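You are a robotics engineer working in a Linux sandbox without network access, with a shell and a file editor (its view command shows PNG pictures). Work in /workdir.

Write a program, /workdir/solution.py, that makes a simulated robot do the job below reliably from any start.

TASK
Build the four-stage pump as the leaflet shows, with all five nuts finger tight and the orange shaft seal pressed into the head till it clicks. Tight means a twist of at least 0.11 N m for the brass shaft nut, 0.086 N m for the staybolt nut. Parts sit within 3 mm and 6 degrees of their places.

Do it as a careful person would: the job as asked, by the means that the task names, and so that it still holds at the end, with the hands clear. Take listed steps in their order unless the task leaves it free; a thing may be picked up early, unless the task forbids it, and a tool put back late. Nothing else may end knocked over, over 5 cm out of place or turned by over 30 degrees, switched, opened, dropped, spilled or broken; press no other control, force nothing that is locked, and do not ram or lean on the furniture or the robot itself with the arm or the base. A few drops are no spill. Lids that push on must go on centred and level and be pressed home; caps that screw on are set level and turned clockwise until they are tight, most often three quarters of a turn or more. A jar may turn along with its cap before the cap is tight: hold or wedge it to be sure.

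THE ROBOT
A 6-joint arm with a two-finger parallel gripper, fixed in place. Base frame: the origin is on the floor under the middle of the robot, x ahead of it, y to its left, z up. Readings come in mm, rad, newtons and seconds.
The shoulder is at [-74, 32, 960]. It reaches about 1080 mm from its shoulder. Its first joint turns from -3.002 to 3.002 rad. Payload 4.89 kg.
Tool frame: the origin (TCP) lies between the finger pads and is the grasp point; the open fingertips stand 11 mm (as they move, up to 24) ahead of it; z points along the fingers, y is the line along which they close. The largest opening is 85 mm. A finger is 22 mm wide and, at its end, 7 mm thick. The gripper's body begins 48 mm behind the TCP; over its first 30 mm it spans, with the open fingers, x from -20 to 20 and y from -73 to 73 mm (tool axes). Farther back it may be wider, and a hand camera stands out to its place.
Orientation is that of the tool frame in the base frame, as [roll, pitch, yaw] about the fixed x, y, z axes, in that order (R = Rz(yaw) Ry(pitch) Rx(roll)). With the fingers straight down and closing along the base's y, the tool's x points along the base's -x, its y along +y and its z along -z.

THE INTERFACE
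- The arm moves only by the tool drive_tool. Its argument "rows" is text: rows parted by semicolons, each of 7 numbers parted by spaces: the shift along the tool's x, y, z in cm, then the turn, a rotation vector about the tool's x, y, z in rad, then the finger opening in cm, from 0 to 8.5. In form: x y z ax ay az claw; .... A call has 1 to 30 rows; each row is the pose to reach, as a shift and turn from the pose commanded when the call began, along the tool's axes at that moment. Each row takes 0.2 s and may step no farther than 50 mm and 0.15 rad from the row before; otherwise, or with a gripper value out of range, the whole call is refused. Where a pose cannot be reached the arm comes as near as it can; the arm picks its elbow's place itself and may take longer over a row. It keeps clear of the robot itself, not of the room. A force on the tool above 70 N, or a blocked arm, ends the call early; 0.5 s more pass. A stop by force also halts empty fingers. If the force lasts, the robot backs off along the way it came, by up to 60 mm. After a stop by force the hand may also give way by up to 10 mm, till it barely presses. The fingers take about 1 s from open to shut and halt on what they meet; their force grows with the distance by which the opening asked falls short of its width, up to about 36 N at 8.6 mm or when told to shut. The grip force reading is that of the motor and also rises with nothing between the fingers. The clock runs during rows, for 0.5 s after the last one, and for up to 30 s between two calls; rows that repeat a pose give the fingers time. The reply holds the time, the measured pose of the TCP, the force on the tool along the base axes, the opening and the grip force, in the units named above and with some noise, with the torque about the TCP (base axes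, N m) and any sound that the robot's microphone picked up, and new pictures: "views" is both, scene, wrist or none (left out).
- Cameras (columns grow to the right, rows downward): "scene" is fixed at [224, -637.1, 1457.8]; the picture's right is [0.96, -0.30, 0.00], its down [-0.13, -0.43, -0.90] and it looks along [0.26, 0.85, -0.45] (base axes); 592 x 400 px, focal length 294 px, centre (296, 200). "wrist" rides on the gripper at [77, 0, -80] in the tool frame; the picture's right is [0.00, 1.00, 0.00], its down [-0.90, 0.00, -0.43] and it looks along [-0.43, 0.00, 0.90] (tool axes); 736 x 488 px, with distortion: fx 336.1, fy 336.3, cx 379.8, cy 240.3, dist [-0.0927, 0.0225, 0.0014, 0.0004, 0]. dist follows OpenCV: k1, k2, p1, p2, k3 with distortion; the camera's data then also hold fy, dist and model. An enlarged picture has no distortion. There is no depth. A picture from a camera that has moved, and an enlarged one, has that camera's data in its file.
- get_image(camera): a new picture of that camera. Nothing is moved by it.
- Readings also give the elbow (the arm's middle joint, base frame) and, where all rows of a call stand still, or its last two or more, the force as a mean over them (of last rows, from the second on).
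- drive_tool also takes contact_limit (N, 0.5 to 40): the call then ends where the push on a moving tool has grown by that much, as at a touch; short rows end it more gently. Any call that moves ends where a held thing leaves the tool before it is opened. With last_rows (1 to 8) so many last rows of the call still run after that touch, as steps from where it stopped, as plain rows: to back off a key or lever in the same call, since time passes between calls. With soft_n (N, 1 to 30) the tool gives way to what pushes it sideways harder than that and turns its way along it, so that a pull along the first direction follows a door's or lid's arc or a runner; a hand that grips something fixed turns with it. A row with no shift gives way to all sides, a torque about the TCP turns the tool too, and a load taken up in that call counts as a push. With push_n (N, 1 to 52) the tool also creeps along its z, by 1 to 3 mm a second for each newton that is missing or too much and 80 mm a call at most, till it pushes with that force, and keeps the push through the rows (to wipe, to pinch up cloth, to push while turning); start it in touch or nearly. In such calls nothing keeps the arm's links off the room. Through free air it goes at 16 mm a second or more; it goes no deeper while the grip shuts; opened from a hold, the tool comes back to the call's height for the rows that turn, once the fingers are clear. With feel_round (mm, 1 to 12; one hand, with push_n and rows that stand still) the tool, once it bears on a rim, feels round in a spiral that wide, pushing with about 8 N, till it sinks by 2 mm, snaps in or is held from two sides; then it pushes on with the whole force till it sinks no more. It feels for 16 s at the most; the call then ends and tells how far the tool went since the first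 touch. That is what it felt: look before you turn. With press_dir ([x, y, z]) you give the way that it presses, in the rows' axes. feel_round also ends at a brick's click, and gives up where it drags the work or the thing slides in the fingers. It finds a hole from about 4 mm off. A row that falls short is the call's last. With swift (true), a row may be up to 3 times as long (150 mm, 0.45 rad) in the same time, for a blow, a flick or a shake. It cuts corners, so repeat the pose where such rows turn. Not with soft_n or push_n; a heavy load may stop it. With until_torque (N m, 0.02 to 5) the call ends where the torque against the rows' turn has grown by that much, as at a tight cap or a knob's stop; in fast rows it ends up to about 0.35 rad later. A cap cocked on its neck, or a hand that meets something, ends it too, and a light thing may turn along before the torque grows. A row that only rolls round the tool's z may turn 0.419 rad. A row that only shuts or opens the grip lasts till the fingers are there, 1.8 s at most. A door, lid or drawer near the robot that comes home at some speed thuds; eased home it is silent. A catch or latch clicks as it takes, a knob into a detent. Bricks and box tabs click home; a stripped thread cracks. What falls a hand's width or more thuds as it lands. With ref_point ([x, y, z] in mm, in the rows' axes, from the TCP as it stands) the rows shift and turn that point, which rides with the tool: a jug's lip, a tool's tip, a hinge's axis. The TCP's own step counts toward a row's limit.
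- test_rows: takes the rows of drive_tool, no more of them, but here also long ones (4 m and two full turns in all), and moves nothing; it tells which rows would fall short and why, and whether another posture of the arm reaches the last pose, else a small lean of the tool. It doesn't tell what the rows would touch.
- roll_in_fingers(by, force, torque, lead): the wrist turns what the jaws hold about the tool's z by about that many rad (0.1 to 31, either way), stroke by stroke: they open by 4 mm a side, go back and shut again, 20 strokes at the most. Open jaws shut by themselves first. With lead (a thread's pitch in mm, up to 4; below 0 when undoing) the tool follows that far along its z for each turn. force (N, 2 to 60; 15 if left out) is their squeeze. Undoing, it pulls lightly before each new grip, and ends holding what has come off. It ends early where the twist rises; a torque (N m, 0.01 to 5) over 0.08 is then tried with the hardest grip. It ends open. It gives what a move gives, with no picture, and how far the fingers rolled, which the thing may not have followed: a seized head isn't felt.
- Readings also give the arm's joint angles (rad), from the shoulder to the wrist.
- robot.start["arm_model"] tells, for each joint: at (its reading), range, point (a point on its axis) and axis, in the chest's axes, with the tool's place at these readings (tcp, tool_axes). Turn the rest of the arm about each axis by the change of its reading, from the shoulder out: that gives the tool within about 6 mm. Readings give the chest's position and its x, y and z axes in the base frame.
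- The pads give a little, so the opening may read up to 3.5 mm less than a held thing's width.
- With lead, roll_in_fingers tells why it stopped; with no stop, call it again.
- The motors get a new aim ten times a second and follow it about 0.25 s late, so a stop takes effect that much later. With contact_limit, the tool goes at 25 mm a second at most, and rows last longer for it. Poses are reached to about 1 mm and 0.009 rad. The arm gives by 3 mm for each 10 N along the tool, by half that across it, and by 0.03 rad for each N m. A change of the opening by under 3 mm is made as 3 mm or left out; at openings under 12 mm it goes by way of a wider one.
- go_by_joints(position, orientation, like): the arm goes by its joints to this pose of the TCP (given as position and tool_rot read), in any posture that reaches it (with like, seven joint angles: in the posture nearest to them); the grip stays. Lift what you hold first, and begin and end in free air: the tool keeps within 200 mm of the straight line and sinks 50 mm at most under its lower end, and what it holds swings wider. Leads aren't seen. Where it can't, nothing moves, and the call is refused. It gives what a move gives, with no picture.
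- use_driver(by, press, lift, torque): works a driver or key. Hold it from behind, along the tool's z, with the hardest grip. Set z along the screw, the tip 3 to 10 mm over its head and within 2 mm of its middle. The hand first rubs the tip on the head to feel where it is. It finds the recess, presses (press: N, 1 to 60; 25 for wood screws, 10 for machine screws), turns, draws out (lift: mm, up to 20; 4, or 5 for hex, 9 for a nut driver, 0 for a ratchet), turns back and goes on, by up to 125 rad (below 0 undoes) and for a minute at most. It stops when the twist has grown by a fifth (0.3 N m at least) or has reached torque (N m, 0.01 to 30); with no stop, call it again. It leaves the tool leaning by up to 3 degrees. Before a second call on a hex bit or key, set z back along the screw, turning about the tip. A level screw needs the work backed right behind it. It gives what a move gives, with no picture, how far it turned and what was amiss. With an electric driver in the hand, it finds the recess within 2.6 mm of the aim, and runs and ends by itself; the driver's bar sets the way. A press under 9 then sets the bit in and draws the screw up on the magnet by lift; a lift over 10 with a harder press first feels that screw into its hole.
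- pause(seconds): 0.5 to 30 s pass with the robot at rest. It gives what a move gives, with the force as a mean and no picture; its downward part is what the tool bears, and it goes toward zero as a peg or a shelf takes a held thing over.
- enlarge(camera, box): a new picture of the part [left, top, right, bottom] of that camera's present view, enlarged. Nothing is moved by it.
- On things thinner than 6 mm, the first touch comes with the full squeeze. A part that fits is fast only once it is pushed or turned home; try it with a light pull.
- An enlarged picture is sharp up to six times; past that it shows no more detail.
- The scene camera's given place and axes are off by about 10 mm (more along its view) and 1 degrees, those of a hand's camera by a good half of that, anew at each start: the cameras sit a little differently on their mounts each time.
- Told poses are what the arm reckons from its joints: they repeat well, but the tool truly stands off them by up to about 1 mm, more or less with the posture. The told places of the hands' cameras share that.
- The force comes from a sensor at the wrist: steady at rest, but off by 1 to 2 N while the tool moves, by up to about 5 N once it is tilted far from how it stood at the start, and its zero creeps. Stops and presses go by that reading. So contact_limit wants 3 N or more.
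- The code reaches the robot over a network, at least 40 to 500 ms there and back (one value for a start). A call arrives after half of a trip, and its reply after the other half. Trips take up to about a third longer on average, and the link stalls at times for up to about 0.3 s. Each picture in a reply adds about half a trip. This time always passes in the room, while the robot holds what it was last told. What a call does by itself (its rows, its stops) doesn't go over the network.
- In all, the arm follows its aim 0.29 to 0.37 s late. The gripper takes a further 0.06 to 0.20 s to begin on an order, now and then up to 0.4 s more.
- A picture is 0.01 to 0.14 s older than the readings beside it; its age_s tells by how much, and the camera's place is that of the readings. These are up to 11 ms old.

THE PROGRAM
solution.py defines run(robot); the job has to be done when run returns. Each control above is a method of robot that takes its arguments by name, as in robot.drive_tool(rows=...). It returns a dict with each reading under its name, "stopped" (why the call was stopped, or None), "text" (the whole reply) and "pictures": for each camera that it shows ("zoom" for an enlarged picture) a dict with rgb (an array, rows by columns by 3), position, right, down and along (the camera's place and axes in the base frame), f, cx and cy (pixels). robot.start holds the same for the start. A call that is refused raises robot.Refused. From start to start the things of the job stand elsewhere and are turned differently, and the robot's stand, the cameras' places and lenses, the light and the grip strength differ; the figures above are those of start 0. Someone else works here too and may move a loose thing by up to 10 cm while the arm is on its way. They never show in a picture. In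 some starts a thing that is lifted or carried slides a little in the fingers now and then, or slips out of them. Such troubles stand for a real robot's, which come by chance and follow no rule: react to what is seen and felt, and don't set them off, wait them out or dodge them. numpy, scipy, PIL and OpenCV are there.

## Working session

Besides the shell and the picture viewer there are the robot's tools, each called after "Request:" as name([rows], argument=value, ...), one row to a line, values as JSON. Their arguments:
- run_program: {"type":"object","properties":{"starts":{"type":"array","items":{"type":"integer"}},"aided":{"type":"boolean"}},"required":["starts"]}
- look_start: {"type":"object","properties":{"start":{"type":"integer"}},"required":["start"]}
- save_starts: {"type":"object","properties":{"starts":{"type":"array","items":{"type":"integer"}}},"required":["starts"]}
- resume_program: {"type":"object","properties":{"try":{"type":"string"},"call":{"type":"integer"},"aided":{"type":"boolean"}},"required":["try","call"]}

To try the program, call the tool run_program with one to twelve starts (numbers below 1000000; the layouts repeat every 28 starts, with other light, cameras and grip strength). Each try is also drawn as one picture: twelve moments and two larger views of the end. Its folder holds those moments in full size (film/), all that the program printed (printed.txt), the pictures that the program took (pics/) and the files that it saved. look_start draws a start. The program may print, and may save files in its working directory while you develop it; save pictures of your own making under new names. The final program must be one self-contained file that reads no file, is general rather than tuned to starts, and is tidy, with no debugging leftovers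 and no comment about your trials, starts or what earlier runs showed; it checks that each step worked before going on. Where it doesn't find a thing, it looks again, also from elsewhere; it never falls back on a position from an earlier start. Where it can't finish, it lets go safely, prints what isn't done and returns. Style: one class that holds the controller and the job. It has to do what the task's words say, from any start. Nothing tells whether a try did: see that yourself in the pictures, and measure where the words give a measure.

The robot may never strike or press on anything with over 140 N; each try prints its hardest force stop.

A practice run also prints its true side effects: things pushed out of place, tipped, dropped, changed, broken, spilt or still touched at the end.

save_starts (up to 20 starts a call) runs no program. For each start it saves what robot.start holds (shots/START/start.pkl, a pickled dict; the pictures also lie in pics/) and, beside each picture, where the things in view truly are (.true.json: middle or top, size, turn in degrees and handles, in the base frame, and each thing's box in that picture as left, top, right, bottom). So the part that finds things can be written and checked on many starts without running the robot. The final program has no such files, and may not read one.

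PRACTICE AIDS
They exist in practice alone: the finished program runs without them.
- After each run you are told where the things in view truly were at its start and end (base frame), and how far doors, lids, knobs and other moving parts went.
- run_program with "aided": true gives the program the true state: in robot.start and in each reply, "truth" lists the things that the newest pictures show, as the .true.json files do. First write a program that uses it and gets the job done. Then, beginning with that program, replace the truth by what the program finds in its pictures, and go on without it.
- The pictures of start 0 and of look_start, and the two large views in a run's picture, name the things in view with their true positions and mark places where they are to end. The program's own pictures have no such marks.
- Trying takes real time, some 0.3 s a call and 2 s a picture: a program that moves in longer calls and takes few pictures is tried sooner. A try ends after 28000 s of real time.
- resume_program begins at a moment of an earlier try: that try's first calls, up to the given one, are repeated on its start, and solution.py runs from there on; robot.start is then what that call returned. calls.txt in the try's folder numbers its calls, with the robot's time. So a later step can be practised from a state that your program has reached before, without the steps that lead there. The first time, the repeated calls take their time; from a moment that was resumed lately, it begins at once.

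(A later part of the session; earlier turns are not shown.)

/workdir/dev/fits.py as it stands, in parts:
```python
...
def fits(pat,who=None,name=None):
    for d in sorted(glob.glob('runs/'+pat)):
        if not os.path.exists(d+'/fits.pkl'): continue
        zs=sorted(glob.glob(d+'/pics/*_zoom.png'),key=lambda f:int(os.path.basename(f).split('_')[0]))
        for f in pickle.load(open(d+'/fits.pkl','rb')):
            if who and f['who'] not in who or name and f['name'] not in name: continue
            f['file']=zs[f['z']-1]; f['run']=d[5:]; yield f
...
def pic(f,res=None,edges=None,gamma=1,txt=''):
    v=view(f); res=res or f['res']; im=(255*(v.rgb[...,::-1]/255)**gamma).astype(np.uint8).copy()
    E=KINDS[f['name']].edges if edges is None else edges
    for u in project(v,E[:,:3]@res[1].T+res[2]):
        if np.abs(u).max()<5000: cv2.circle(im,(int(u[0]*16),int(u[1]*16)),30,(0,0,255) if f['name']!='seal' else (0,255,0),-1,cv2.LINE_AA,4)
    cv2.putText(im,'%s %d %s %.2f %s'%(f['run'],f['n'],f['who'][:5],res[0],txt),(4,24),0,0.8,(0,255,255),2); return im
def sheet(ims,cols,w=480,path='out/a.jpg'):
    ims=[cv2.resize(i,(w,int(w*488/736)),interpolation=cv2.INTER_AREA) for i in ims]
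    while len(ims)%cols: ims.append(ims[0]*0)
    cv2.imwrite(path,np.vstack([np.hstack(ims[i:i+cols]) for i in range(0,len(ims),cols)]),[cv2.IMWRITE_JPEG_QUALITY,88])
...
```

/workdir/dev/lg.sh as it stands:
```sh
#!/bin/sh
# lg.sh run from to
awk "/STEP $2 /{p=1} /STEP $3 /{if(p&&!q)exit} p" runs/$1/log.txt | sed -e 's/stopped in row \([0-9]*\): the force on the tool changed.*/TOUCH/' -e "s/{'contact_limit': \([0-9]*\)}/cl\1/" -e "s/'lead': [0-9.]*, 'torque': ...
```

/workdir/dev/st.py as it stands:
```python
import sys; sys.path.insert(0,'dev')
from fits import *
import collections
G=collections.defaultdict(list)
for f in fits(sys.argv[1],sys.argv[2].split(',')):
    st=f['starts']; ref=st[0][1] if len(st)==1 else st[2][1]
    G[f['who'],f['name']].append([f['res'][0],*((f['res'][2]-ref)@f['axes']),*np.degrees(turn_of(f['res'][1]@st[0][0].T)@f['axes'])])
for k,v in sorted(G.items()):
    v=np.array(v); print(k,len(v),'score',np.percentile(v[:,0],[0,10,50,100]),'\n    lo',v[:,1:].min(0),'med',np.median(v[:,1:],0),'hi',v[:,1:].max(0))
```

Request:
run_program(starts=[3,11,12,13,14,15,16,17,18,19,20,22], aided=true)

```text
start 3: the program ran to its end; ended at 1349 s after 448 calls; force stops 0; side effects: none; picture: runs/027_start3/film.png
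truly, at the start (base frame, mm): stage chamber middle [325.0, 556.0, 753.0], turned 135.0 degrees; stage impeller middle [568.0, 230.0, 746.0], turned -133.0 degrees; spacer sleeve middle [538.0, 620.0, 745.0], turned 128.0 degrees; stage chamber middle [297.0, 715.0, 753.0], turned 149.0 degrees; stage impeller middle [678.0, 165.0, 746.0], turned 67.0 degrees; spacer sleeve middle [227.0, 661.0, 745.0], turned -170.0 degrees; stage chamber middle [199.0, 569.0, 753.0], turned 135.0 degrees; stage impeller middle [593.0, 321.0, 746.0], turned -62.0 degrees; spacer sleeve middle [588.0, 632.0, 745.0], turned 155.0 degrees; stage chamber middle [97.0, 677.0, 753.0], turned 43.0 degrees; stage impeller middle [938.0, 355.0, 746.0], turned -41.0 degrees; outer jacket middle [410.0, 809.0, 786.0], turned 157.0 degrees; pump head middle [725.0, 448.0, 752.0], turned -55.0 degrees; brass shaft nut middle [323.0, 452.0, 745.0], turned 138.0 degrees; orange shaft seal middle [513.0, 375.0, 745.0], turned 120.0 degrees; staybolt nut middle [817.0, 265.0, 745.0], turned 60.0 degrees
truly, at the end (base frame, mm): stage chamber middle [470.0, 470.0, 862.0], turned 133.0 degrees; stage impeller middle [470.0, 470.0, 862.0], turned 16.0 degrees; outer jacket middle [470.0, 470.0, 829.0], turned 143.0 degrees; pump head middle [725.0, 448.0, 752.0], turned -55.0 degrees; brass shaft nut middle [470.0, 470.0, 873.0], turned 138.0 degrees; orange shaft seal middle [513.0, 375.0, 745.0], turned 120.0 degrees; staybolt nut middle [667.0, 344.0, 745.0], turned -98.0 degrees; leaflet middle [758.0, 744.0, 873.0], turned -45.0 degrees
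Stopped: the same step went wrong again and again. Not done: head, staybolt nut, staybolt nut, staybolt nut, staybolt nut, seal.
['13:the fingers were stopped above the seal', '13:the fingers were stopped above the seal', '13:the fingers were stopped above the seal', '13:the fingers were stopped above the seal', '13:the fingers were stopped above the seal', '13:the fingers were stopped above the seal', '13:the fingers were stopped above the seal', '13:the fingers were stopped above the seal', '13:the fingers were stopped above the seal', '13:the fingers were stopped above the seal']

start 11: the program ran to its end; ended at 1691 s after 545 calls; force stops 0; side effects: none; picture: runs/027_start11/film.png
truly, at the start (base frame, mm): stage chamber middle [312.0, 678.0, 753.0], turned -158.0 degrees; stage impeller middle [493.0, 737.0, 746.0], turned 14.0 degrees; spacer sleeve middle [576.0, 405.0, 745.0], turned -100.0 degrees; stage chamber middle [329.0, 843.0, 753.0], turned -29.0 degrees; stage impeller middle [779.0, 398.0, 746.0], turned -126.0 degrees; spacer sleeve middle [134.0, 769.0, 745.0], turned -43.0 degrees; stage chamber middle [230.0, 758.0, 753.0], turned -147.0 degrees; stage impeller middle [581.0, 294.0, 746.0], turned 122.0 degrees; spacer sleeve middle [33.0, 777.0, 745.0], turned 104.0 degrees; stage chamber middle [99.0, 661.0, 753.0], turned -72.0 degrees; stage impeller middle [299.0, 471.0, 746.0], turned 151.0 degrees; outer jacket middle [243.0, 969.0, 786.0], turned 19.0 degrees; pump head middle [670.0, 486.0, 752.0], turned 24.0 degrees; brass shaft nut middle [137.0, 833.0, 745.0], turned 145.0 degrees; orange shaft seal middle [768.0, 531.0, 745.0], turned 163.0 degrees; staybolt nut middle [530.0, 666.0, 745.0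], turned 86.0 degrees
truly, at the end (base frame, mm): outer jacket middle [435.0, 576.0, 829.0], turned -34.0 degrees; pump head middle [435.0, 576.0, 884.0], turned 45.0 degrees; orange shaft seal middle [435.0, 576.0, 897.0], turned 179.0 degrees; staybolt nut middle [435.0, 633.0, 889.0], turned -56.0 degrees; staybolt nut middle [435.0, 520.0, 889.0], turned 138.0 degrees; staybolt nut middle [491.0, 576.0, 889.0], turned 158.0 degrees; staybolt nut middle [378.0, 576.0, 889.0], turned -33.0 degrees
The pump is built.
['3:the grip missed the chamber', '3:the chamber slipped out of the fingers', '4:the impeller slipped out of the fingers', '12:the jacket slipped out of the fingers']

start 12: the program ran to its end; ended at 1742 s after 560 calls; force stops 0; side effects: none; picture: runs/027_start12/film.png
truly, at the start (base frame, mm): stage chamber middle [938.0, 66.0, 753.0], turned -71.0 degrees; stage impeller middle [965.0, -96.0, 746.0], turned -116.0 degrees; spacer sleeve middle [780.0, -164.0, 745.0], turned -176.0 degrees; stage chamber middle [795.0, 157.0, 753.0], turned 40.0 degrees; stage impeller middle [783.0, -412.0, 746.0], turned -40.0 degrees; spacer sleeve middle [962.0, -21.0, 745.0], turned -20.0 degrees; stage chamber middle [646.0, 27.0, 753.0], turned -159.0 degrees; stage impeller middle [712.0, -248.0, 746.0], turned 131.0 degrees; spacer sleeve middle [677.0, 213.0, 745.0], turned 110.0 degrees; stage chamber middle [710.0, 391.0, 753.0], turned -56.0 degrees; stage impeller middle [575.0, -132.0, 746.0], turned -83.0 degrees; outer jacket middle [848.0, 438.0, 786.0], turned -74.0 degrees; pump head middle [925.0, -315.0, 752.0], turned -173.0 degrees; brass shaft nut middle [612.0, 141.0, 745.0], turned 123.0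 degrees; orange shaft seal middle [967.0, -415.0, 745.0], turned 114.0 degrees; staybolt nut middle [851.0, -176.0, 745.0], turned -27.0 degrees
truly, at the end (base frame, mm): outer jacket middle [765.0, -50.0, 829.0], turned -104.0 degrees; pump head middle [765.0, -50.0, 884.0], turned -90.0 degrees; orange shaft seal middle [765.0, -50.0, 897.0], turned 155.0 degrees; staybolt nut middle [725.0, -10.0, 889.0], turned 162.0 degrees; staybolt nut middle [805.0, -10.0, 889.0], turned -163.0 degrees; staybolt nut middle [725.0, -90.0, 889.0], turned 151.0 degrees; staybolt nut middle [805.0, -90.0, 889.0], turned -7.0 degrees; leaflet middle [1129.0, 46.0, 873.0], turned -88.0 degrees
The pump is built.
['4:the impeller slipped out of the fingers', '6:the chamber slipped out of the fingers', '16:the staybolt nut slipped out of the fingers']

start 13: the program ran to its end; ended at 1632 s after 463 calls; force stops 0; side effects: none; picture: runs/027_start13/film.png
truly, at the start (base frame, mm): stage chamber middle [555.0, 601.0, 753.0], turned -179.0 degrees; stage impeller middle [554.0, 419.0, 746.0], turned -45.0 degrees; spacer sleeve middle [212.0, 514.0, 745.0], turned 23.0 degrees; stage chamber middle [359.0, 849.0, 753.0], turned -34.0 degrees; stage impeller middle [543.0, 285.0, 746.0], turned -59.0 degrees; spacer sleeve middle [437.0, 768.0, 745.0], turned 174.0 degrees; stage chamber middle [294.0, 593.0, 753.0], turned -33.0 degrees; stage impeller middle [428.0, 323.0, 746.0], turned 101.0 degrees; spacer sleeve middle [334.0, 398.0, 745.0], turned 179.0 degrees; stage chamber middle [215.0, 692.0, 753.0], turned -1.0 degrees; stage impeller middle [739.0, 132.0, 746.0], turned 65.0 degrees; outer jacket middle [211.0, 933.0,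 786.0], turned 104.0 degrees; pump head middle [673.0, 499.0, 752.0], turned 139.0 degrees; brass shaft nut middle [159.0, 528.0, 745.0], turned 26.0 degrees; orange shaft seal middle [683.0, 367.0, 745.0], turned 1.0 degrees; staybolt nut middle [633.0, 318.0, 745.0], turned -85.0 degrees
truly, at the end (base frame, mm): outer jacket middle [435.0, 506.0, 829.0], turned -9.0 degrees; pump head middle [435.0, 506.0, 884.0], turned 135.0 degrees; orange shaft seal middle [435.0, 506.0, 897.0], turned 19.0 degrees; staybolt nut middle [491.0, 506.0, 889.0], turned 38.0 degrees; staybolt nut middle [435.0, 449.0, 889.0], turned 76.0 degrees; staybolt nut middle [435.0, 562.0, 889.0], turned -119.0 degrees; staybolt nut middle [378.0, 506.0, 889.0], turned 154.0 degrees; leaflet middle [667.0, 800.0, 873.0], turned -39.0 degrees
The pump is built.
[]

start 14: the program ran to its end; ended at 1872 s after 539 calls; force stops 0; side effects: none; picture: runs/027_start14/film.png
truly, at the start (base frame, mm): stage chamber middle [200.0, 674.0, 753.0], turned 35.0 degrees; stage impeller middle [640.0, 547.0, 746.0], turned 21.0 degrees; spacer sleeve middle [420.0, 407.0, 745.0], turned -59.0 degrees; stage chamber middle [304.0, 838.0, 753.0], turned 134.0 degrees; stage impeller middle [741.0, 358.0, 746.0], turned -127.0 degrees; spacer sleeve middle [53.0, 859.0, 745.0], turned 76.0 degrees; stage chamber middle [265.0, 483.0, 753.0], turned 159.0 degrees; stage impeller middle [170.0, 547.0, 746.0], turned 75.0 degrees; spacer sleeve middle [309.0, 717.0, 745.0], turned 99.0 degrees; stage chamber middle [111.0, 759.0, 753.0], turned -125.0 degrees; stage impeller middle [490.0, 334.0, 746.0], turned -113.0 degrees; outer jacket middle [185.0, 975.0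, 786.0], turned 123.0 degrees; pump head middle [465.0, 702.0, 752.0], turned -80.0 degrees; brass shaft nut middle [402.0, 827.0, 745.0], turned 52.0 degrees; orange shaft seal middle [484.0, 484.0, 745.0], turned 3.0 degrees; staybolt nut middle [759.0, 520.0, 745.0], turned 110.0 degrees
truly, at the end (base frame, mm): outer jacket middle [364.0, 576.0, 829.0], turned 92.0 degrees; pump head middle [364.0, 576.0, 884.0], turned -45.0 degrees; orange shaft seal middle [364.0, 576.0, 897.0], turned 8.0 degrees; staybolt nut middle [364.0, 520.0, 889.0], turned -102.0 degrees; staybolt nut middle [308.0, 576.0, 889.0], turned 94.0 degrees; staybolt nut middle [421.0, 576.0, 889.0], turned -23.0 degrees; staybolt nut middle [364.0, 633.0, 889.0], turned -179.0 degrees
The pump is built.
['1:the grip missed the impeller', '6:the chamber slipped out of the fingers', "6:the chamber isn't on the pump", '6:the chamber slipped out of the fingers']

start 15: the program ran to its end; ended at 1654 s after 527 calls; force stops 0; side effects: none; picture: runs/027_start15/film.png
truly, at the start (base frame, mm): stage chamber middle [458.0, 764.0, 753.0], turned 79.0 degrees; stage impeller middle [618.0, 793.0, 746.0], turned 139.0 degrees; spacer sleeve middle [479.0, 400.0, 745.0], turned -79.0 degrees; stage chamber middle [411.0, 896.0, 753.0], turned -78.0 degrees; stage impeller middle [409.0, 457.0, 746.0], turned 170.0 degrees; spacer sleeve middle [319.0, 543.0, 745.0], turned 137.0 degrees; stage chamber middle [281.0, 622.0, 753.0], turned 71.0 degrees; stage impeller middle [632.0, 317.0, 746.0], turned 18.0 degrees; spacer sleeve middle [90.0, 837.0, 745.0], turned 80.0 degrees; stage chamber middle [195.0, 746.0, 753.0], turned 75.0 degrees; stage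 impeller middle [629.0, 446.0, 746.0], turned -44.0 degrees; outer jacket middle [235.0, 937.0, 786.0], turned 70.0 degrees; pump head middle [686.0, 560.0, 752.0], turned -59.0 degrees; brass shaft nut middle [340.0, 681.0, 745.0], turned 95.0 degrees; orange shaft seal middle [546.0, 512.0, 745.0], turned -27.0 degrees; staybolt nut middle [784.0, 249.0, 745.0], turned 15.0 degrees
truly, at the end (base frame, mm): outer jacket middle [470.0, 612.0, 829.0], turned 36.0 degrees; pump head middle [471.0, 612.0, 884.0], turned -45.0 degrees; orange shaft seal middle [471.0, 612.0, 897.0], turned -65.0 degrees; staybolt nut middle [414.0, 612.0, 889.0], turned -146.0 degrees; staybolt nut middle [470.0, 668.0, 889.0], turned -116.0 degrees; staybolt nut middle [527.0, 612.0, 889.0], turned 39.0 degrees; staybolt nut middle [470.0, 555.0, 889.0], turned 79.0 degrees
The pump is built.
["12:the jacket isn't where it was", '14:the staybolt nut slipped out of the fingers']

start 16: the program ran to its end; ended at 1777 s after 502 calls; force stops 0; side effects: none; picture: runs/027_start16/film.png
truly, at the start (base frame, mm): stage chamber middle [641.0, 640.0, 753.0], turned 146.0 degrees; stage impeller middle [523.0, 750.0, 746.0], turned 106.0 degrees; spacer sleeve middle [561.0, 664.0, 745.0], turned -22.0 degrees; stage chamber middle [323.0, 942.0, 753.0], turned -138.0 degrees; stage impeller middle [824.0, 389.0, 746.0], turned -72.0 degrees; stage chamber middle [429.0, 675.0, 753.0], turned 148.0 degrees; stage impeller middle [678.0, 291.0, 746.0], turned -66.0 degrees; stage chamber middle [101.0, 731.0, 753.0], turned 171.0 degrees; stage impeller middle [341.0, 382.0, 746.0], turned 96.0 degrees; outer jacket middle [249.0, 804.0, 786.0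], turned 28.0 degrees; pump head middle [731.0, 540.0, 752.0], turned -143.0 degrees; orange shaft seal middle [475.0, 340.0, 745.0], turned 46.0 degrees; staybolt nut middle [521.0, 413.0, 745.0], turned 156.0 degrees; staybolt nut middle [574.0, 593.0, 745.0], turned -177.0 degrees; staybolt nut middle [650.0, 483.0, 745.0], turned 108.0 degrees; staybolt nut middle [783.0, 292.0, 745.0], turned -138.0 degrees
truly, at the end (base frame, mm): outer jacket middle [470.0, 541.0, 829.0], turned 1.0 degrees; pump head middle [471.0, 541.0, 884.0], turned -135.0 degrees; orange shaft seal middle [471.0, 541.0, 897.0], turned 65.0 degrees; staybolt nut middle [527.0, 541.0, 889.0], turned -81.0 degrees; staybolt nut middle [470.0, 485.0, 889.0], turned -158.0 degrees; staybolt nut middle [413.0, 541.0, 889.0], turned -91.0 degrees; staybolt nut middle [470.0, 598.0, 889.0], turned 5.0 degrees
The pump is built.
[]

start 17: the program ran to its end; ended at 1724 s after 486 calls; force stops 0; side effects: none; picture: runs/027_start17/film.png
truly, at the start (base frame, mm): stage chamber middle [166.0, 597.0, 753.0], turned 0.0 degrees; stage impeller middle [609.0, 664.0, 746.0], turned 27.0 degrees; spacer sleeve middle [102.0, 757.0, 745.0], turned 35.0 degrees; stage chamber middle [347.0, 852.0, 753.0], turned -12.0 degrees; stage impeller middle [430.0, 378.0, 746.0], turned -159.0 degrees; spacer sleeve middle [558.0, 608.0, 745.0], turned -39.0 degrees; stage chamber middle [453.0, 732.0, 753.0], turned 45.0 degrees; stage impeller middle [810.0, 258.0, 746.0], turned 109.0 degrees; stage chamber middle [297.0, 642.0, 753.0], turned 37.0 degrees; stage impeller middle [598.0, 201.0, 746.0], turned -2.0 degrees; outer jacket middle [261.0, 956.0,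 786.0], turned -175.0 degrees; pump head middle [650.0, 411.0, 752.0], turned 71.0 degrees; brass shaft nut middle [336.0, 437.0, 745.0], turned 36.0 degrees; orange shaft seal middle [723.0, 505.0, 745.0], turned 4.0 degrees; staybolt nut middle [604.0, 296.0, 745.0], turned -1.0 degrees; staybolt nut middle [733.0, 329.0, 745.0], turned 140.0 degrees
truly, at the end (base frame, mm): outer jacket middle [471.0, 541.0, 829.0], turned 162.0 degrees; pump head middle [470.0, 541.0, 884.0], turned 135.0 degrees; orange shaft seal middle [470.0, 541.0, 897.0], turned 20.0 degrees; staybolt nut middle [527.0, 541.0, 889.0], turned 158.0 degrees; staybolt nut middle [414.0, 541.0, 889.0], turned -32.0 degrees; staybolt nut middle [470.0, 598.0, 889.0], turned 61.0 degrees; staybolt nut middle [470.0, 484.0, 889.0], turned 13.0 degrees; leaflet middle [740.0, 802.0, 873.0], turned -50.0 degrees
The pump is built.
[]

start 18: the program ran to its end; ended at 558 s after 400 calls; force stops 0; side effects: none; picture: runs/027_start18/film.png
truly, at the start (base frame, mm): stage chamber middle [431.0, 672.0, 753.0], turned 128.0 degrees; stage impeller middle [504.0, 277.0, 746.0], turned 26.0 degrees; stage chamber middle [189.0, 750.0, 753.0], turned 40.0 degrees; stage impeller middle [610.0, 345.0, 746.0], turned 176.0 degrees; spacer sleeve middle [279.0, 643.0, 745.0], turned -58.0 degrees; stage chamber middle [365.0, 797.0, 753.0], turned 69.0 degrees; stage impeller middle [889.0, 262.0, 746.0], turned -45.0 degrees; spacer sleeve middle [345.0, 525.0, 745.0], turned -66.0 degrees; stage chamber middle [578.0, 612.0, 753.0], turned 64.0 degrees; stage impeller middle [786.0, 292.0, 746.0], turned 80.0 degrees; outer jacket middle [352.0, 979.0, 786.0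], turned 33.0 degrees; pump head middle [713.0, 496.0, 752.0], turned -55.0 degrees; brass shaft nut middle [325.0, 573.0, 745.0], turned 46.0 degrees; orange shaft seal middle [738.0, 356.0, 745.0], turned 123.0 degrees; staybolt nut middle [739.0, 69.0, 745.0], turned -164.0 degrees; staybolt nut middle [597.0, 252.0, 745.0], turned 171.0 degrees
truly, at the end (base frame, mm): stage chamber middle [471.0, 471.0, 818.0], turned 121.0 degrees; stage chamber middle [470.0, 471.0, 796.0], turned 14.0 degrees; stage chamber middle [471.0, 471.0, 862.0], turned 54.0 degrees; stage impeller middle [470.0, 470.0, 872.0], turned 25.0 degrees; stage chamber middle [471.0, 471.0, 840.0], turned 68.0 degrees; outer jacket middle [352.0, 979.0, 786.0], turned 33.0 degrees; pump head middle [713.0, 496.0, 752.0], turned -55.0 degrees; brass shaft nut middle [325.0, 573.0, 745.0], turned 46.0 degrees; orange shaft seal middle [738.0, 356.0, 745.0], turned 123.0 degrees; staybolt nut middle [597.0, 252.0, 745.0], turned 171.0 degrees; staybolt nut middle [525.0, 190.0, 745.0], turned 40.0 degrees; staybolt nut middle [685.0, 285.0, 745.0], turned -34.0 degrees; leaflet middle [708.0, 794.0, 873.0], turned -42.0 degrees
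Stopped: the same step went wrong again and again. Not done: impeller, shaft nut, jacket, head, staybolt nut, staybolt nut, staybolt nut, staybolt nut, seal.
["10:the impeller isn't down on its seat", "10:the impeller isn't down on its seat", "10:the impeller isn't down on its seat", "10:the impeller isn't down on its seat", "10:the impeller isn't down on its seat", "10:the impeller isn't down on its seat", "10:the impeller isn't down on its seat", "10:the impeller isn't down on its seat", "10:the impeller isn't down on its seat", "10:the impeller isn't down on its seat"]

start 19: the program ran to its end; ended at 1865 s after 556 calls; force stops 0; side effects: none; picture: runs/027_start19/film.png
truly, at the start (base frame, mm): stage chamber middle [794.0, -545.0, 753.0], turned -102.0 degrees; stage impeller middle [387.0, -483.0, 746.0], turned -146.0 degrees; spacer sleeve middle [670.0, -309.0, 745.0], turned -138.0 degrees; stage chamber middle [930.0, -423.0, 753.0], turned 112.0 degrees; stage impeller middle [465.0, -419.0, 746.0], turned 4.0 degrees; spacer sleeve middle [650.0, -218.0, 745.0], turned -16.0 degrees; stage chamber middle [689.0, -453.0, 753.0], turned 114.0 degrees; stage impeller middle [309.0, -848.0, 746.0], turned 116.0 degrees; spacer sleeve middle [709.0, -184.0, 745.0], turned -116.0 degrees; stage chamber middle [570.0, -367.0, 753.0], turned -35.0 degrees; stage impeller middle [298.0, -616.0, 746.0], turned -51.0 degrees; outer jacket middle [975.0, -223.0, 786.0], turned -144.0 degrees; pump head middle [649.0, -668.0, 752.0], turned 64.0 degrees; brass shaft nut middle [791.0, -215.0, 745.0], turned -59.0 degrees; orange shaft seal middle [482.0, -759.0, 745.0], turned -106.0 degrees; staybolt nut middle [448.0, -603.0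, 745.0], turned -83.0 degrees
truly, at the end (base frame, mm): outer jacket middle [541.0, -541.0, 829.0], turned 121.0 degrees; pump head middle [541.0, -541.0, 884.0], turned 44.0 degrees; orange shaft seal middle [541.0, -541.0, 897.0], turned -79.0 degrees; staybolt nut middle [541.0, -597.0, 889.0], turned -56.0 degrees; staybolt nut middle [484.0, -541.0, 889.0], turned 47.0 degrees; staybolt nut middle [598.0, -541.0, 889.0], turned 30.0 degrees; staybolt nut middle [541.0, -484.0, 889.0], turned 64.0 degrees; leaflet middle [796.0, -801.0, 873.0], turned -138.0 degrees
The pump is built.
['2:the sleeve slipped out of the fingers', '8:the fingers were stopped above the sleeve', '9:the chamber slipped out of the fingers', '15:the staybolt nut slipped out of the fingers']

start 20: the program ran to its end; ended at 1752 s after 531 calls; force stops 0; side effects: none; picture: runs/027_start20/film.png
truly, at the start (base frame, mm): stage chamber middle [708.0, 562.0, 753.0], turned 27.0 degrees; stage impeller middle [653.0, 235.0, 746.0], turned -174.0 degrees; spacer sleeve middle [466.0, 457.0, 745.0], turned -153.0 degrees; stage chamber middle [537.0, 778.0, 753.0], turned -71.0 degrees; stage impeller middle [773.0, 281.0, 746.0], turned 127.0 degrees; spacer sleeve middle [414.0, 506.0, 745.0], turned -54.0 degrees; stage chamber middle [462.0, 609.0, 753.0], turned -61.0 degrees; stage impeller middle [554.0, 332.0, 746.0], turned -14.0 degrees; stage chamber middle [328.0, 738.0, 753.0], turned -6.0 degrees; stage impeller middle [728.0, 164.0, 746.0], turned -47.0 degrees; outer jacket middle [290.0, 889.0, 786.0], turned -13.0 degrees; pump head middle [796.0, 446.0, 752.0], turned 112.0 degrees; orange shaft seal middle [910.0, 420.0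, 745.0], turned -16.0 degrees; staybolt nut middle [916.0, 344.0, 745.0], turned 6.0 degrees; staybolt nut middle [920.0, 295.0, 745.0], turned -146.0 degrees
truly, at the end (base frame, mm): outer jacket middle [576.0, 506.0, 829.0], turned -69.0 degrees; pump head middle [577.0, 506.0, 884.0], turned 135.0 degrees; orange shaft seal middle [577.0, 506.0, 897.0], turned 20.0 degrees; staybolt nut middle [576.0, 562.0, 889.0], turned -176.0 degrees; staybolt nut middle [520.0, 506.0, 889.0], turned 28.0 degrees; staybolt nut middle [633.0, 506.0, 889.0], turned 159.0 degrees; staybolt nut middle [576.0, 449.0, 889.0], turned -40.0 degrees
The pump is built.
['7:the grip missed the impeller']

start 22: the program ran to its end; ended at 1700 s after 521 calls; force stops 0; side effects: none; picture: runs/027_start22/film.png
truly, at the start (base frame, mm): stage chamber middle [255.0, 583.0, 753.0], turned -40.0 degrees; stage impeller middle [546.0, 392.0, 746.0], turned -112.0 degrees; spacer sleeve middle [207.0, 656.0, 745.0], turned 56.0 degrees; stage chamber middle [319.0, 776.0, 753.0], turned -124.0 degrees; stage impeller middle [774.0, 176.0, 746.0], turned 166.0 degrees; spacer sleeve middle [299.0, 656.0, 745.0], turned -52.0 degrees; stage chamber middle [506.0, 682.0, 753.0], turned 101.0 degrees; stage impeller middle [459.0, 317.0, 746.0], turned -39.0 degrees; spacer sleeve middle [38.0, 816.0, 745.0], turned 47.0 degrees; stage chamber middle [79.0, 706.0, 753.0], turned 98.0 degrees; stage impeller middle [567.0, 259.0, 746.0], turned 63.0 degrees; outer jacket middle [214.0, 938.0, 786.0], turned -16.0 degrees; pump head middle [679.0, 436.0, 752.0], turned -51.0 degrees; brass shaft nut middle [462.0, 762.0, 745.0], turned -167.0 degrees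; orange shaft seal middle [745.0, 375.0, 745.0], turned -148.0 degrees; staybolt nut middle [730.0, 560.0, 745.0], turned 72.0 degrees
truly, at the end (base frame, mm): outer jacket middle [435.0, 506.0, 829.0], turned -56.0 degrees; pump head middle [435.0, 506.0, 884.0], turned -45.0 degrees; orange shaft seal middle [435.0, 506.0, 897.0], turned -124.0 degrees; staybolt nut middle [435.0, 449.0, 889.0], turned -102.0 degrees; staybolt nut middle [435.0, 562.0, 889.0], turned 3.0 degrees; staybolt nut middle [491.0, 506.0, 889.0], turned 38.0 degrees; staybolt nut middle [378.0, 506.0, 889.0], turned 147.0 degrees
The pump is built.
['0:the grip missed the chamber', '17:the staybolt nut slipped out of the fingers']
```

```bash
cd /workdir; dev/lg.sh 027_start3 13 14 | grep -E "PICK|cl6" | cut -c1-150 | head -20; echo; dev/lg.sh 027_start18 10 11 | head -22 | cut -c1-170;  echo; dev/lg.sh 027_start19 8 9 | head -12 | cut -c1-170; echo; grep -B4 -A3 "jacket isn't" runs/027_start15/log.txt | cut -c1-170; grep -h TILTED runs/027*/log.txt | head; python3 dev/st.py '027_*' pre | grep -v "^ "
```

```text
 356 918.7 PICK seal [512.98 375.6 739.84] r 588 {'swing': 5.93, 'lean': 0.0, 'direct': 1.0, 'cost': 138.42, 'opening': 39.9}
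 359 952.4 drive cl6 [512.6 375.5 772. ] F [0.5, 0.1, 1.4] w 40.0 TOUCH
 362 960.6 PICK seal [513.02 375.4 739.84] r 588 {'swing': 1.05, 'lean': 0.0, 'direct': 1.0, 'cost': 141.78, 'opening': 39.9}
 365 989.3 drive cl6 [513.4 375.5 864.1] F [1.8, 0.1, -0.2] w 39.6 TOUCH
 372 993.4 PICK seal [513.11 375.49 739.84] r 588 {'swing': 2.79, 'lean': 0.0, 'direct': 1.0, 'cost': 148.1, 'opening': 39.9}
 375 1026.4 drive cl6 [512.9 375.7 772.1] F [0.4, 0.9, 0.8] w 40.0 TOUCH
 382 1034.6 PICK seal [512.71 375.4 739.84] r 588 {'swing': 1.92, 'lean': 0.0, 'direct': 1.0, 'cost': 155.25, 'opening': 39.9}
 385 1066.6 drive cl6 [512.5 375. 772.1] F [0.3, 0.2, 2.2] w 40.0 TOUCH
 391 1074.9 PICK seal [512.76 375.65 739.84] r 588 {'swing': 4.19, 'lean': 0.0, 'direct': 1.0, 'cost': 160.31, 'opening': 32.9}
 395 1115.2 drive cl6 [513.6 374.3 854.9] F [1.5, -0.3, 0.1] w 32.8 TOUCH
 400 1119.7 PICK seal [513.17 374.9 739.84] r 588 {'swing': 1.4, 'lean': 0.0, 'direct': 1.0, 'cost': 171.13, 'opening': 39.9}
 404 1159.6 drive cl6 [513.6 375.8 772.1] F [0.7, 0.2, 1.9] w 40.0 TOUCH
 412 1167.9 PICK seal [513.26 375.57 739.84] r 589 {'swing': 5.76, 'lean': 0.0, 'direct': 1.0, 'cost': 175.27, 'opening': 39.9}
 415 1206.8 drive cl6 [513.9 375.9 770.8] F [0.7, 0.9, 0.3] w 40.0 TOUCH
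 423 1215.1 PICK seal [513.65 375.35 739.84] r 589 {'swing': 1.75, 'lean': 0.0, 'direct': 1.0, 'cost': 195.45, 'opening': 39.9}
 426 1252.9 drive cl6 [512.9 375.2 772.3] F [0.8, 0.6, 2.2] w 40.0 TOUCH
 433 1261.2 PICK seal [512.93 375.52 739.84] r 588 {'swing': 1.57, 'lean': 0.0, 'direct': 1.0, 'cost': 218.48, 'opening': 39.9}
 436 1291.7 drive cl6 [513. 375.7 772.1] F [0.4, 0.4, 2.3] w 40.0 TOUCH
 442 1299.8 PICK seal [512.93 375.46 739.84] r 588 {'swing': 4.54, 'lean': -0.15, 'direct': 0.0, 'cost': 223.03, 'opening': 39.9}
 446 1339.2 drive cl6 [512.9 374.4 773.1] F [0.9, 0.4, 1.8] w 40.0 TOUCH

 280 428.9 STEP 10 impeller
 281 428.9 drive [451.9 452.5 955.5] F [-0.4, 0.3, -0.2] w 85.1 
 282 430.6 fit pre impeller 0.32 [469.6 470.52 861.36] d [-0.06 0.07 5.69] turn [-0.48 0.3 29.68]
 283 430.6 PICK impeller [888.12 262.56 739.67] r 869 {'swing': 0.0, 'lean': 0.0, 'direct': 1.0, 'cost': 0.46, 'opening': 72.7}
 284 430.6 drive [888.3 262.2 871.2] F [-0.4, 0.5, 0.1] w 73.1 
 285 436.0 fit sight impeller 0.80 [888.67 262.27 739.64] d [ 0.55 -0.29 -0.03] turn [ 0. 0. 30.75]
 286 436.0 drive cl6 [888.6 262.6 760.7] F [0.0, -0.3, 0.4] w 73.1 
 287 441.4 drive [888.6 262.6 761. ] F [0.5, -0.2, 0.8] w 56.8 
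 288 443.3 drive [888.3 262.4 780.8] F [-0.3, -0.1, -0.9] w 56.8 
 289 444.7 drive [534.6 460.3 945.7] F [0.3, -0.3, -1.1] w 56.8 
 290 450.7 drive [469.8 470.3 946.8] F [0.4, 0.0, -0.4] w 56.8 
 291 452.1 fit inspect_load impeller 0.41 [470.11 471.37 925.54] d [-0.84 0.68 -0.08] turn [-0.06 0.24 -0.68]
 292 452.1 drive [469.1 469. 936. ] F [-0.2, -0.2, -0.7] w 56.8 
 293 453.4 drive cl12 [469.5 469.2 895.8] F [-0.2, -0.2, -0.8] w 56.8 
 293 455.8 LETGO impeller [ 0.34 0.21 134.88] held [-1.02 0.68 21.25]
 294 455.8 drive [469.5 469.2 895.8] F [0.0, 0.0, 0.1] w 66.0 
 295 457.2 drive [469.3 469. 951. ] F [0.2, -0.2, -0.2] w 66.0 
 296 458.5 drive [452. 452.6 955.5] F [0.0, 0.3, 0.0] w 66.0 
 297 460.0 fit find_on_pump impeller 0.69 [469.92 470.68 865.96] d [ 0.25 0.22 10.29] turn [ 1.23 -0.96 19.2 ]
 297 460.0 ONPUMP [ 0.02 0.34 10.29] yaw 4.2 [('impeller', [0.0, -0.0, 132.0], 1)]
 298 460.0 drive [452. 452.6 955.5] F [-0.5, 0.2, -0.1] w 66.0 
 299 461.9 fit find_on_pump impeller 0.68 [469.88 470.63 866.05] d [ 0.21 0.17 10.39] turn [ 1.3 -0.82 10.39]

 221 424.2 STEP 8 sleeve
 223 424.2 PICK sleeve [ 568.35 -436.67 740.14] r 670 {'swing': 5.24, 'lean': 0.0, 'direct': 1.0, 'cost': 136.4, 'opening': 36.8}
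 224 424.2 drive [ 568.1 -436.5 877. ] F [0.3, 1.2, 0.2] w 36.7 
 225 440.5 fit sight sleeve 0.96 [ 568.37 -436.27 740.16] d [0.02 0.39 0.03] turn [0. 0. 0.]
 226 440.5 drive cl6 [ 567.8 -436.5 780.1] F [0.2, 0.8, 2.0] w 36.7 TOUCH
 226 445.9 SETBACK the fingers were stopped above the sleeve
 227 445.9 drive [ 567.8 -436.7 874.9] F [-0.8, 1.0, 0.2] w 36.7 
 227 447.6 STEP 8 sleeve
 229 447.6 PICK sleeve [ 568.37 -436.27 740.14] r 670 {'swing': 0.7, 'lean': 0.0, 'direct': 1.0, 'cost': 142.85, 'opening': 36.8}
 230 447.6 drive [ 568.4 -436.6 876.4] F [-0.2, 0.5, 0.9] w 36.7 
 231 465.9 fit sight sleeve 0.94 [ 568.33 -436.28 740.16] d [-0.03 -0.01 0.02] turn [0. 0. 0.]
 232 465.9 drive cl6 [ 568.8 -436.3 766.6] F [-0.4, 1.1, 0.8] w 36.7 

 296  663.9 fit pre jacket 0.10 [468.88 612.1  795.14] d [ 0.39  0.47 12.92] turn [ 0.14 -0.24  0.  ]
 297  663.9 PICK jacket [233.11 936.25 738.72] r 952 {'swing': 1.75, 'lean': 0.15, 'direct': 0.0, 'cost': 47.38, 'opening': 19.6}
 298  663.9     drive  [192.1 928.5 876.1] F [-1.1, -0.1, -1.0] w 19.2 
 299  668.8 fit sight jacket 0.06 [230.19 931.13 738.72] d [-2.92 -5.13 -0.01] turn [0. 0. 0.]
 299  668.8 SETBACK the jacket isn't where it was
 299  668.8 STEP 12 jacket
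 299  668.8 SURVEY ['jacket'] 0.0
 300  668.8     drive  [ 202.5  766.8 1098.3] F [-0.3, -0.3, 0.0] w 85.2 
 108  187.4 TILTED spacer sleeve [-94.56 -54.49   4.86] 180
 269  534.8 TILTED spacer sleeve [ -0.56   0.03 110.86] 180
 422 1115.7 TILTED spacer sleeve [ -0.56   0.03 110.86] 180
('pre', 'chamber') 36 score [0.2  0.21 0.25 0.28] 
('pre', 'head') 11 score [0.07 0.1  0.12 0.14] 
('pre', 'impeller') 24 score [0.17 0.19 0.26 0.36] 
('pre', 'jacket') 11 score [0.09 0.1  0.11 0.14] 
('pre', 'seal') 10 score [0.06 0.08 0.11 0.13] 
('pre', 'shaft nut') 11 score [0.29 0.29 0.31 0.36] 
('pre', 'sleeve') 12 score [0.19 0.19 0.2  0.21] 
('pre', 'staybolt nut') 10 score [0.07 0.07 0.13 0.15] 
```

```bash
cd /workdir && for s in runs/02[27]_*; do grep -B2 "slipped" $s/log.txt | grep -v SETBACK | grep -v '^--' | sed -E -e 's/stopped in row ([0-9]+).*/row \1/' -e 's/F \[[^]]*\]//' -e 's/  */ /g' | paste - - | sed "s/^/${s#runs/} /" | cut -c1-170; done; dev/lg.sh 027_start14 6 7 | grep -v "fit identify" | cut -c1-150 | head -50
```

```text
022_start3  244 503.4 drive [297.1 714.8 782.2] w 76.0 	 245 505.3 drive [376.8 630.5 820.5] w 5.6 row 5
022_start4  101 151.9 drive [495.5 411.9 786.6] w 20.9 	 102 153.4 drive [484.7 482.8 948.3] w 0.0 heard: thud | row 8
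022_start4  214 346.5 drive [530. 757.9 787.3] w 20.9 	 215 348.0 drive [518.8 705.7 827.1] w 0.0 row 4
022_start8  99 149.5 drive [353.8 465.8 782.4] w 76.0 	 100 151.3 drive [377.1 482.4 914.9] w 39.7 row 6
022_start8  156 264.0 drive [147.4 660.2 762.3] w 76.0 	 157 266.0 drive [147.3 660.6 783.8] w 30.4 row 4
027_start11  129 221.5 drive [229.9 758.1 761.6] w 76.0 	 130 223.2 drive [230. 757.9 783. ] w 45.2 row 4
027_start11  164 275.5 drive [298.6 471.7 780.3] w 56.9 	 165 277.0 drive [354.7 520.7 931.9] w 0.0 row 7
027_start11  341 748.9 drive [139.1 846.2 840.1] w 3.5 	 342 750.9 drive [138.9 846. 859.8] w 0.0 row 4
027_start12  131 226.2 drive [ 712.8 -246.2 780.8] w 56.8 	 132 227.8 drive [ 744.9 -152.7 927.9] w 10.8 row 7
027_start12  184 320.0 drive [709.9 393.7 780.9] w 75.5 	 185 321.6 drive [760. 245.4 795.9] w 19.5 row 6
027_start12  412 1126.6 drive [ 899. -138.7 786.6] w 16.8 	 413 1128.1 drive [ 876.3 -101.7 870.9] w 0.0 row 5
027_start14  175 347.5 drive [110.5 759.4 781.9] w 76.2 	 176 349.3 drive [333. 609.3 947.1] w 14.1 heard: thud | row 16
027_start14  198 397.3 drive [218.2 720.3 782.1] w 76.2 	 199 399.1 drive [264.1 684.4 892. ] w 34.9 row 5
027_start15  349 742.2 drive [490.7 342.7 785.4] w 16.8 	 350 743.5 drive [523.4 486.7 891.9] w 0.0 heard: thud | row 9
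027_start19  100 178.2 drive [ 650.1 -219. 786.7] w 20.9 	 101 179.8 drive [ 582.3 -468.5 945.1] w 0.0 heard: thud | row 13
027_start19  260 526.1 drive [ 816.9 -365. 761.4] w 76.0 	 261 528.0 drive [ 816.7 -365. 781.6] w 25.6 row 3
027_start19  414 1107.5 drive [ 316.9 -698.5 787.3] w 16.7 	 415 1109.1 drive [ 425. -618.3 914.5] w 0.0 row 8
027_start22  413 1277.1 drive [730.6 561.5 786.4] w 16.8 	 414 1278.4 drive [582.3 518.6 859.8] w 0.0 row 11
 169 333.5 STEP 6 chamber
 170 333.5 PICK chamber [110. 759.25 739.99] r 761 {'swing': 1.4, 'lean': 0.0, 'direct': 1.0, 'cost': 5.21, 'opening': 85.0}
 171 333.5 drive [109.4 758.8 866.7] F [0.3, 0.2, 0.2] w 85.1 
 172 339.5 fit sight chamber 0.92 [110.03 759.27 740.08] d [0.04 0.02 0.1 ] turn [0. 0. 0.]
 173 339.5 drive cl6 [110.5 759.4 761.6] F [-0.2, 0.1, 0.6] w 85.1 
 174 345.4 drive [110.5 759.4 761.8] F [0.4, 0.5, 0.7] w 76.2 
 175 347.5 drive [110.5 759.4 781.9] F [0.1, -0.1, -2.7] w 76.2 
 176 349.3 drive [333. 609.3 947.1] F [-0.1, 0.5, 0.2] w 14.1 heard: thud | stopped in row 16: the held thing left the tool; the commanded pose is now
 176 353.8 SETBACK the chamber slipped out of the fingers
 177 353.8 drive [332.8 609.1 956.3] F [-0.1, 0.2, -0.5] w 0.0 
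 177 355.2 STEP 6 chamber
 178 355.2 drive [346.4 557.9 955.9] F [-0.3, 0.5, 0.2] w 49.9 
 179 357.3 fit find_on_pump chamber 0.27 [357.94 572.57 826.08] d [-5.82 -3.24 -1.4 ] turn [0.51 0.55 0. ]
 180 357.3 drive [379.6 557. 956.1] F [-0.5, -0.2, -0.2] w 49.9 
 181 362.5 fit find_on_pump chamber 0.24 [369.03 572.19 823.66] d [ 5.27 -3.61 -3.83] turn [ 0.1 -0.41 0. ]
 182 362.5 drive [347.9 589.6 955.9] F [-0.1, -0.5, 0.2] w 49.9 
 183 369.7 drive [344.9 592.1 955.9] F [0.4, -0.1, -0.1] w 49.9 
 184 371.5 fit find_on_pump chamber 0.24 [363.01 576.52 825.85] d [-0.76 0.72 -1.64] turn [-0.48 -0.79 0. ]
 184 371.5 SETBACK the chamber isn't on the pump
 185 371.5 drive [344.9 592.1 955.9] F [0.4, -0.2, 0.0] w 49.9 
 185 373.6 STEP 6 chamber
 185 373.6 SURVEY ['chamber'] 0.0
 186 373.6 drive [ 321.9 496. 1100.1] F [-0.3, -0.2, -0.4] w 84.8 
 192 379.4 SURVEYED missing [] 13 base [363.76 575.81 739.99] 0.7806330850860163
 193 379.4 PICK chamber [219.33 720.41 739.99] r 738 {'swing': 1.22, 'lean': 0.0, 'direct': 1.0, 'cost': 5.16, 'opening': 85.0}
 194 379.4 drive [218.8 720.2 866.9] F [0.0, -0.2, -0.1] w 84.8 
 195 388.9 fit sight chamber 0.94 [218.6 719.73 740.02] d [-0.73 -0.68 0.04] turn [0. 0. 0.]
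 196 388.9 drive cl6 [218.4 720.3 761.6] F [-0.1, 0.1, 0.3] w 84.8 
 197 394.9 drive [218.5 720.2 762.1] F [-0.2, 0.3, 0.3] w 76.2 
 198 397.3 drive [218.2 720.3 782.1] F [-0.4, 0.1, -2.7] w 76.2 
 199 399.1 drive [264.1 684.4 892. ] F [-0.3, 0.2, -0.6] w 34.9 stopped in row 5: the held thing left the tool; the commanded pose is now the measured
 199 401.1 SETBACK the chamber slipped out of the fingers
 199 401.1 STEP 6 chamber
 199 401.1 SURVEY ['chamber'] 0.0
 200 401.1 drive [ 238.1 597. 1100. ] F [-0.2, -0.2, -0.8] w 85.1 
 206 405.4 SURVEYED missing [] 13 base [363.76 575.81 739.99] 0.7806330850860163
 207 405.4 PICK chamber [233.63 708.09 739.99] r 729 {'swing': 1.22, 'lean': 0.0, 'direct': 1.0, 'cost': 5.24, 'opening': 85.0}
 208 405.4 drive [233.5 707.7 866.4] F [0.0, -0.3, 0.2] w 85.1 
 209 414.0 fit sight chamber 0.91 [233.41 708.03 740.07] d [-0.22 -0.06 0.08] turn [0. 0. 0.]
 210 414.0 drive cl6 [234. 707.8 761.6] F [-0.4, -0.1, 0.0] w 84.8 
 211 419.9 drive [234. 707.8 761.9] F [-0.8, -1.6, 3.2] w 76.2 
 212 422.1 drive [233.9 707.6 781.5] F [-0.2, 0.1, -2.8] w 76.2 
 213 423.9 drive [364.1 576.1 947.9] F [-0.4, 0.2, -2.3] w 76.2 
 214 427.5 fit inspect_load chamber 0.58 [363.85 576.18 926.46] d [ 0.16 0.27 -0.47] turn [ 0.01 0.17 -0. ]
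 215 427.5 drive [363.5 575.7 936.2] F [-0.2, 0.1, -1.8] w 76.2 
 216 429.5 drive [363.9 576.5 936.5] F [-0.5, -0.1, -2.2] w 76.2 
 217 430.9 drive [364.4 575.5 936.1] F [-0.2, 0.3, -2.3] w 76.2 
 218 432.3 drive cl12 [364.3 575.8 865.3] F [-0.2, 0.1, -2.2] w 76.2 
 218 436.3 LETGO chamber [ 0.3 0.3 103.87] held [ 0.17 0.27 21.44]
 219 436.3 drive [364.3 575.9 865.4] F [-0.3, 0.0, -0.2] w 85.1 
```

```bash
cd /workdir && grep -A12 "jacket isn't" runs/027_start15/log.txt | grep -E "PICK|identify" | cut -c1-120; python3 - <<'E'
import sys; sys.path.insert(0,'dev')
from fits import *
F=[f for f in fits('027_start18',None,['impeller']) if f['n']>283 and f['n']<298 or f['who']=='identify' and f['res'][2][0]>880]
F+=[f for f in fits('027_start3',['sight'],['seal'])][:1]+[f for f in fits('027_start15',['sight'],['jacket'])][:1]
sheet([pic(f) for f in F],3,w=620)
E
```

```text
 306  672.3 fit identify jacket 0.86 [254.85 884.37 739.95] d [-0.67 -1.13  1.23] turn [0. 0. 0.]
 307  672.3 PICK jacket [254.85 884.37 738.72] r 906 {'swing': 1.4, 'lean': 0.0, 'direct': 1.0, 'cost': 0.44, 'opening':
```

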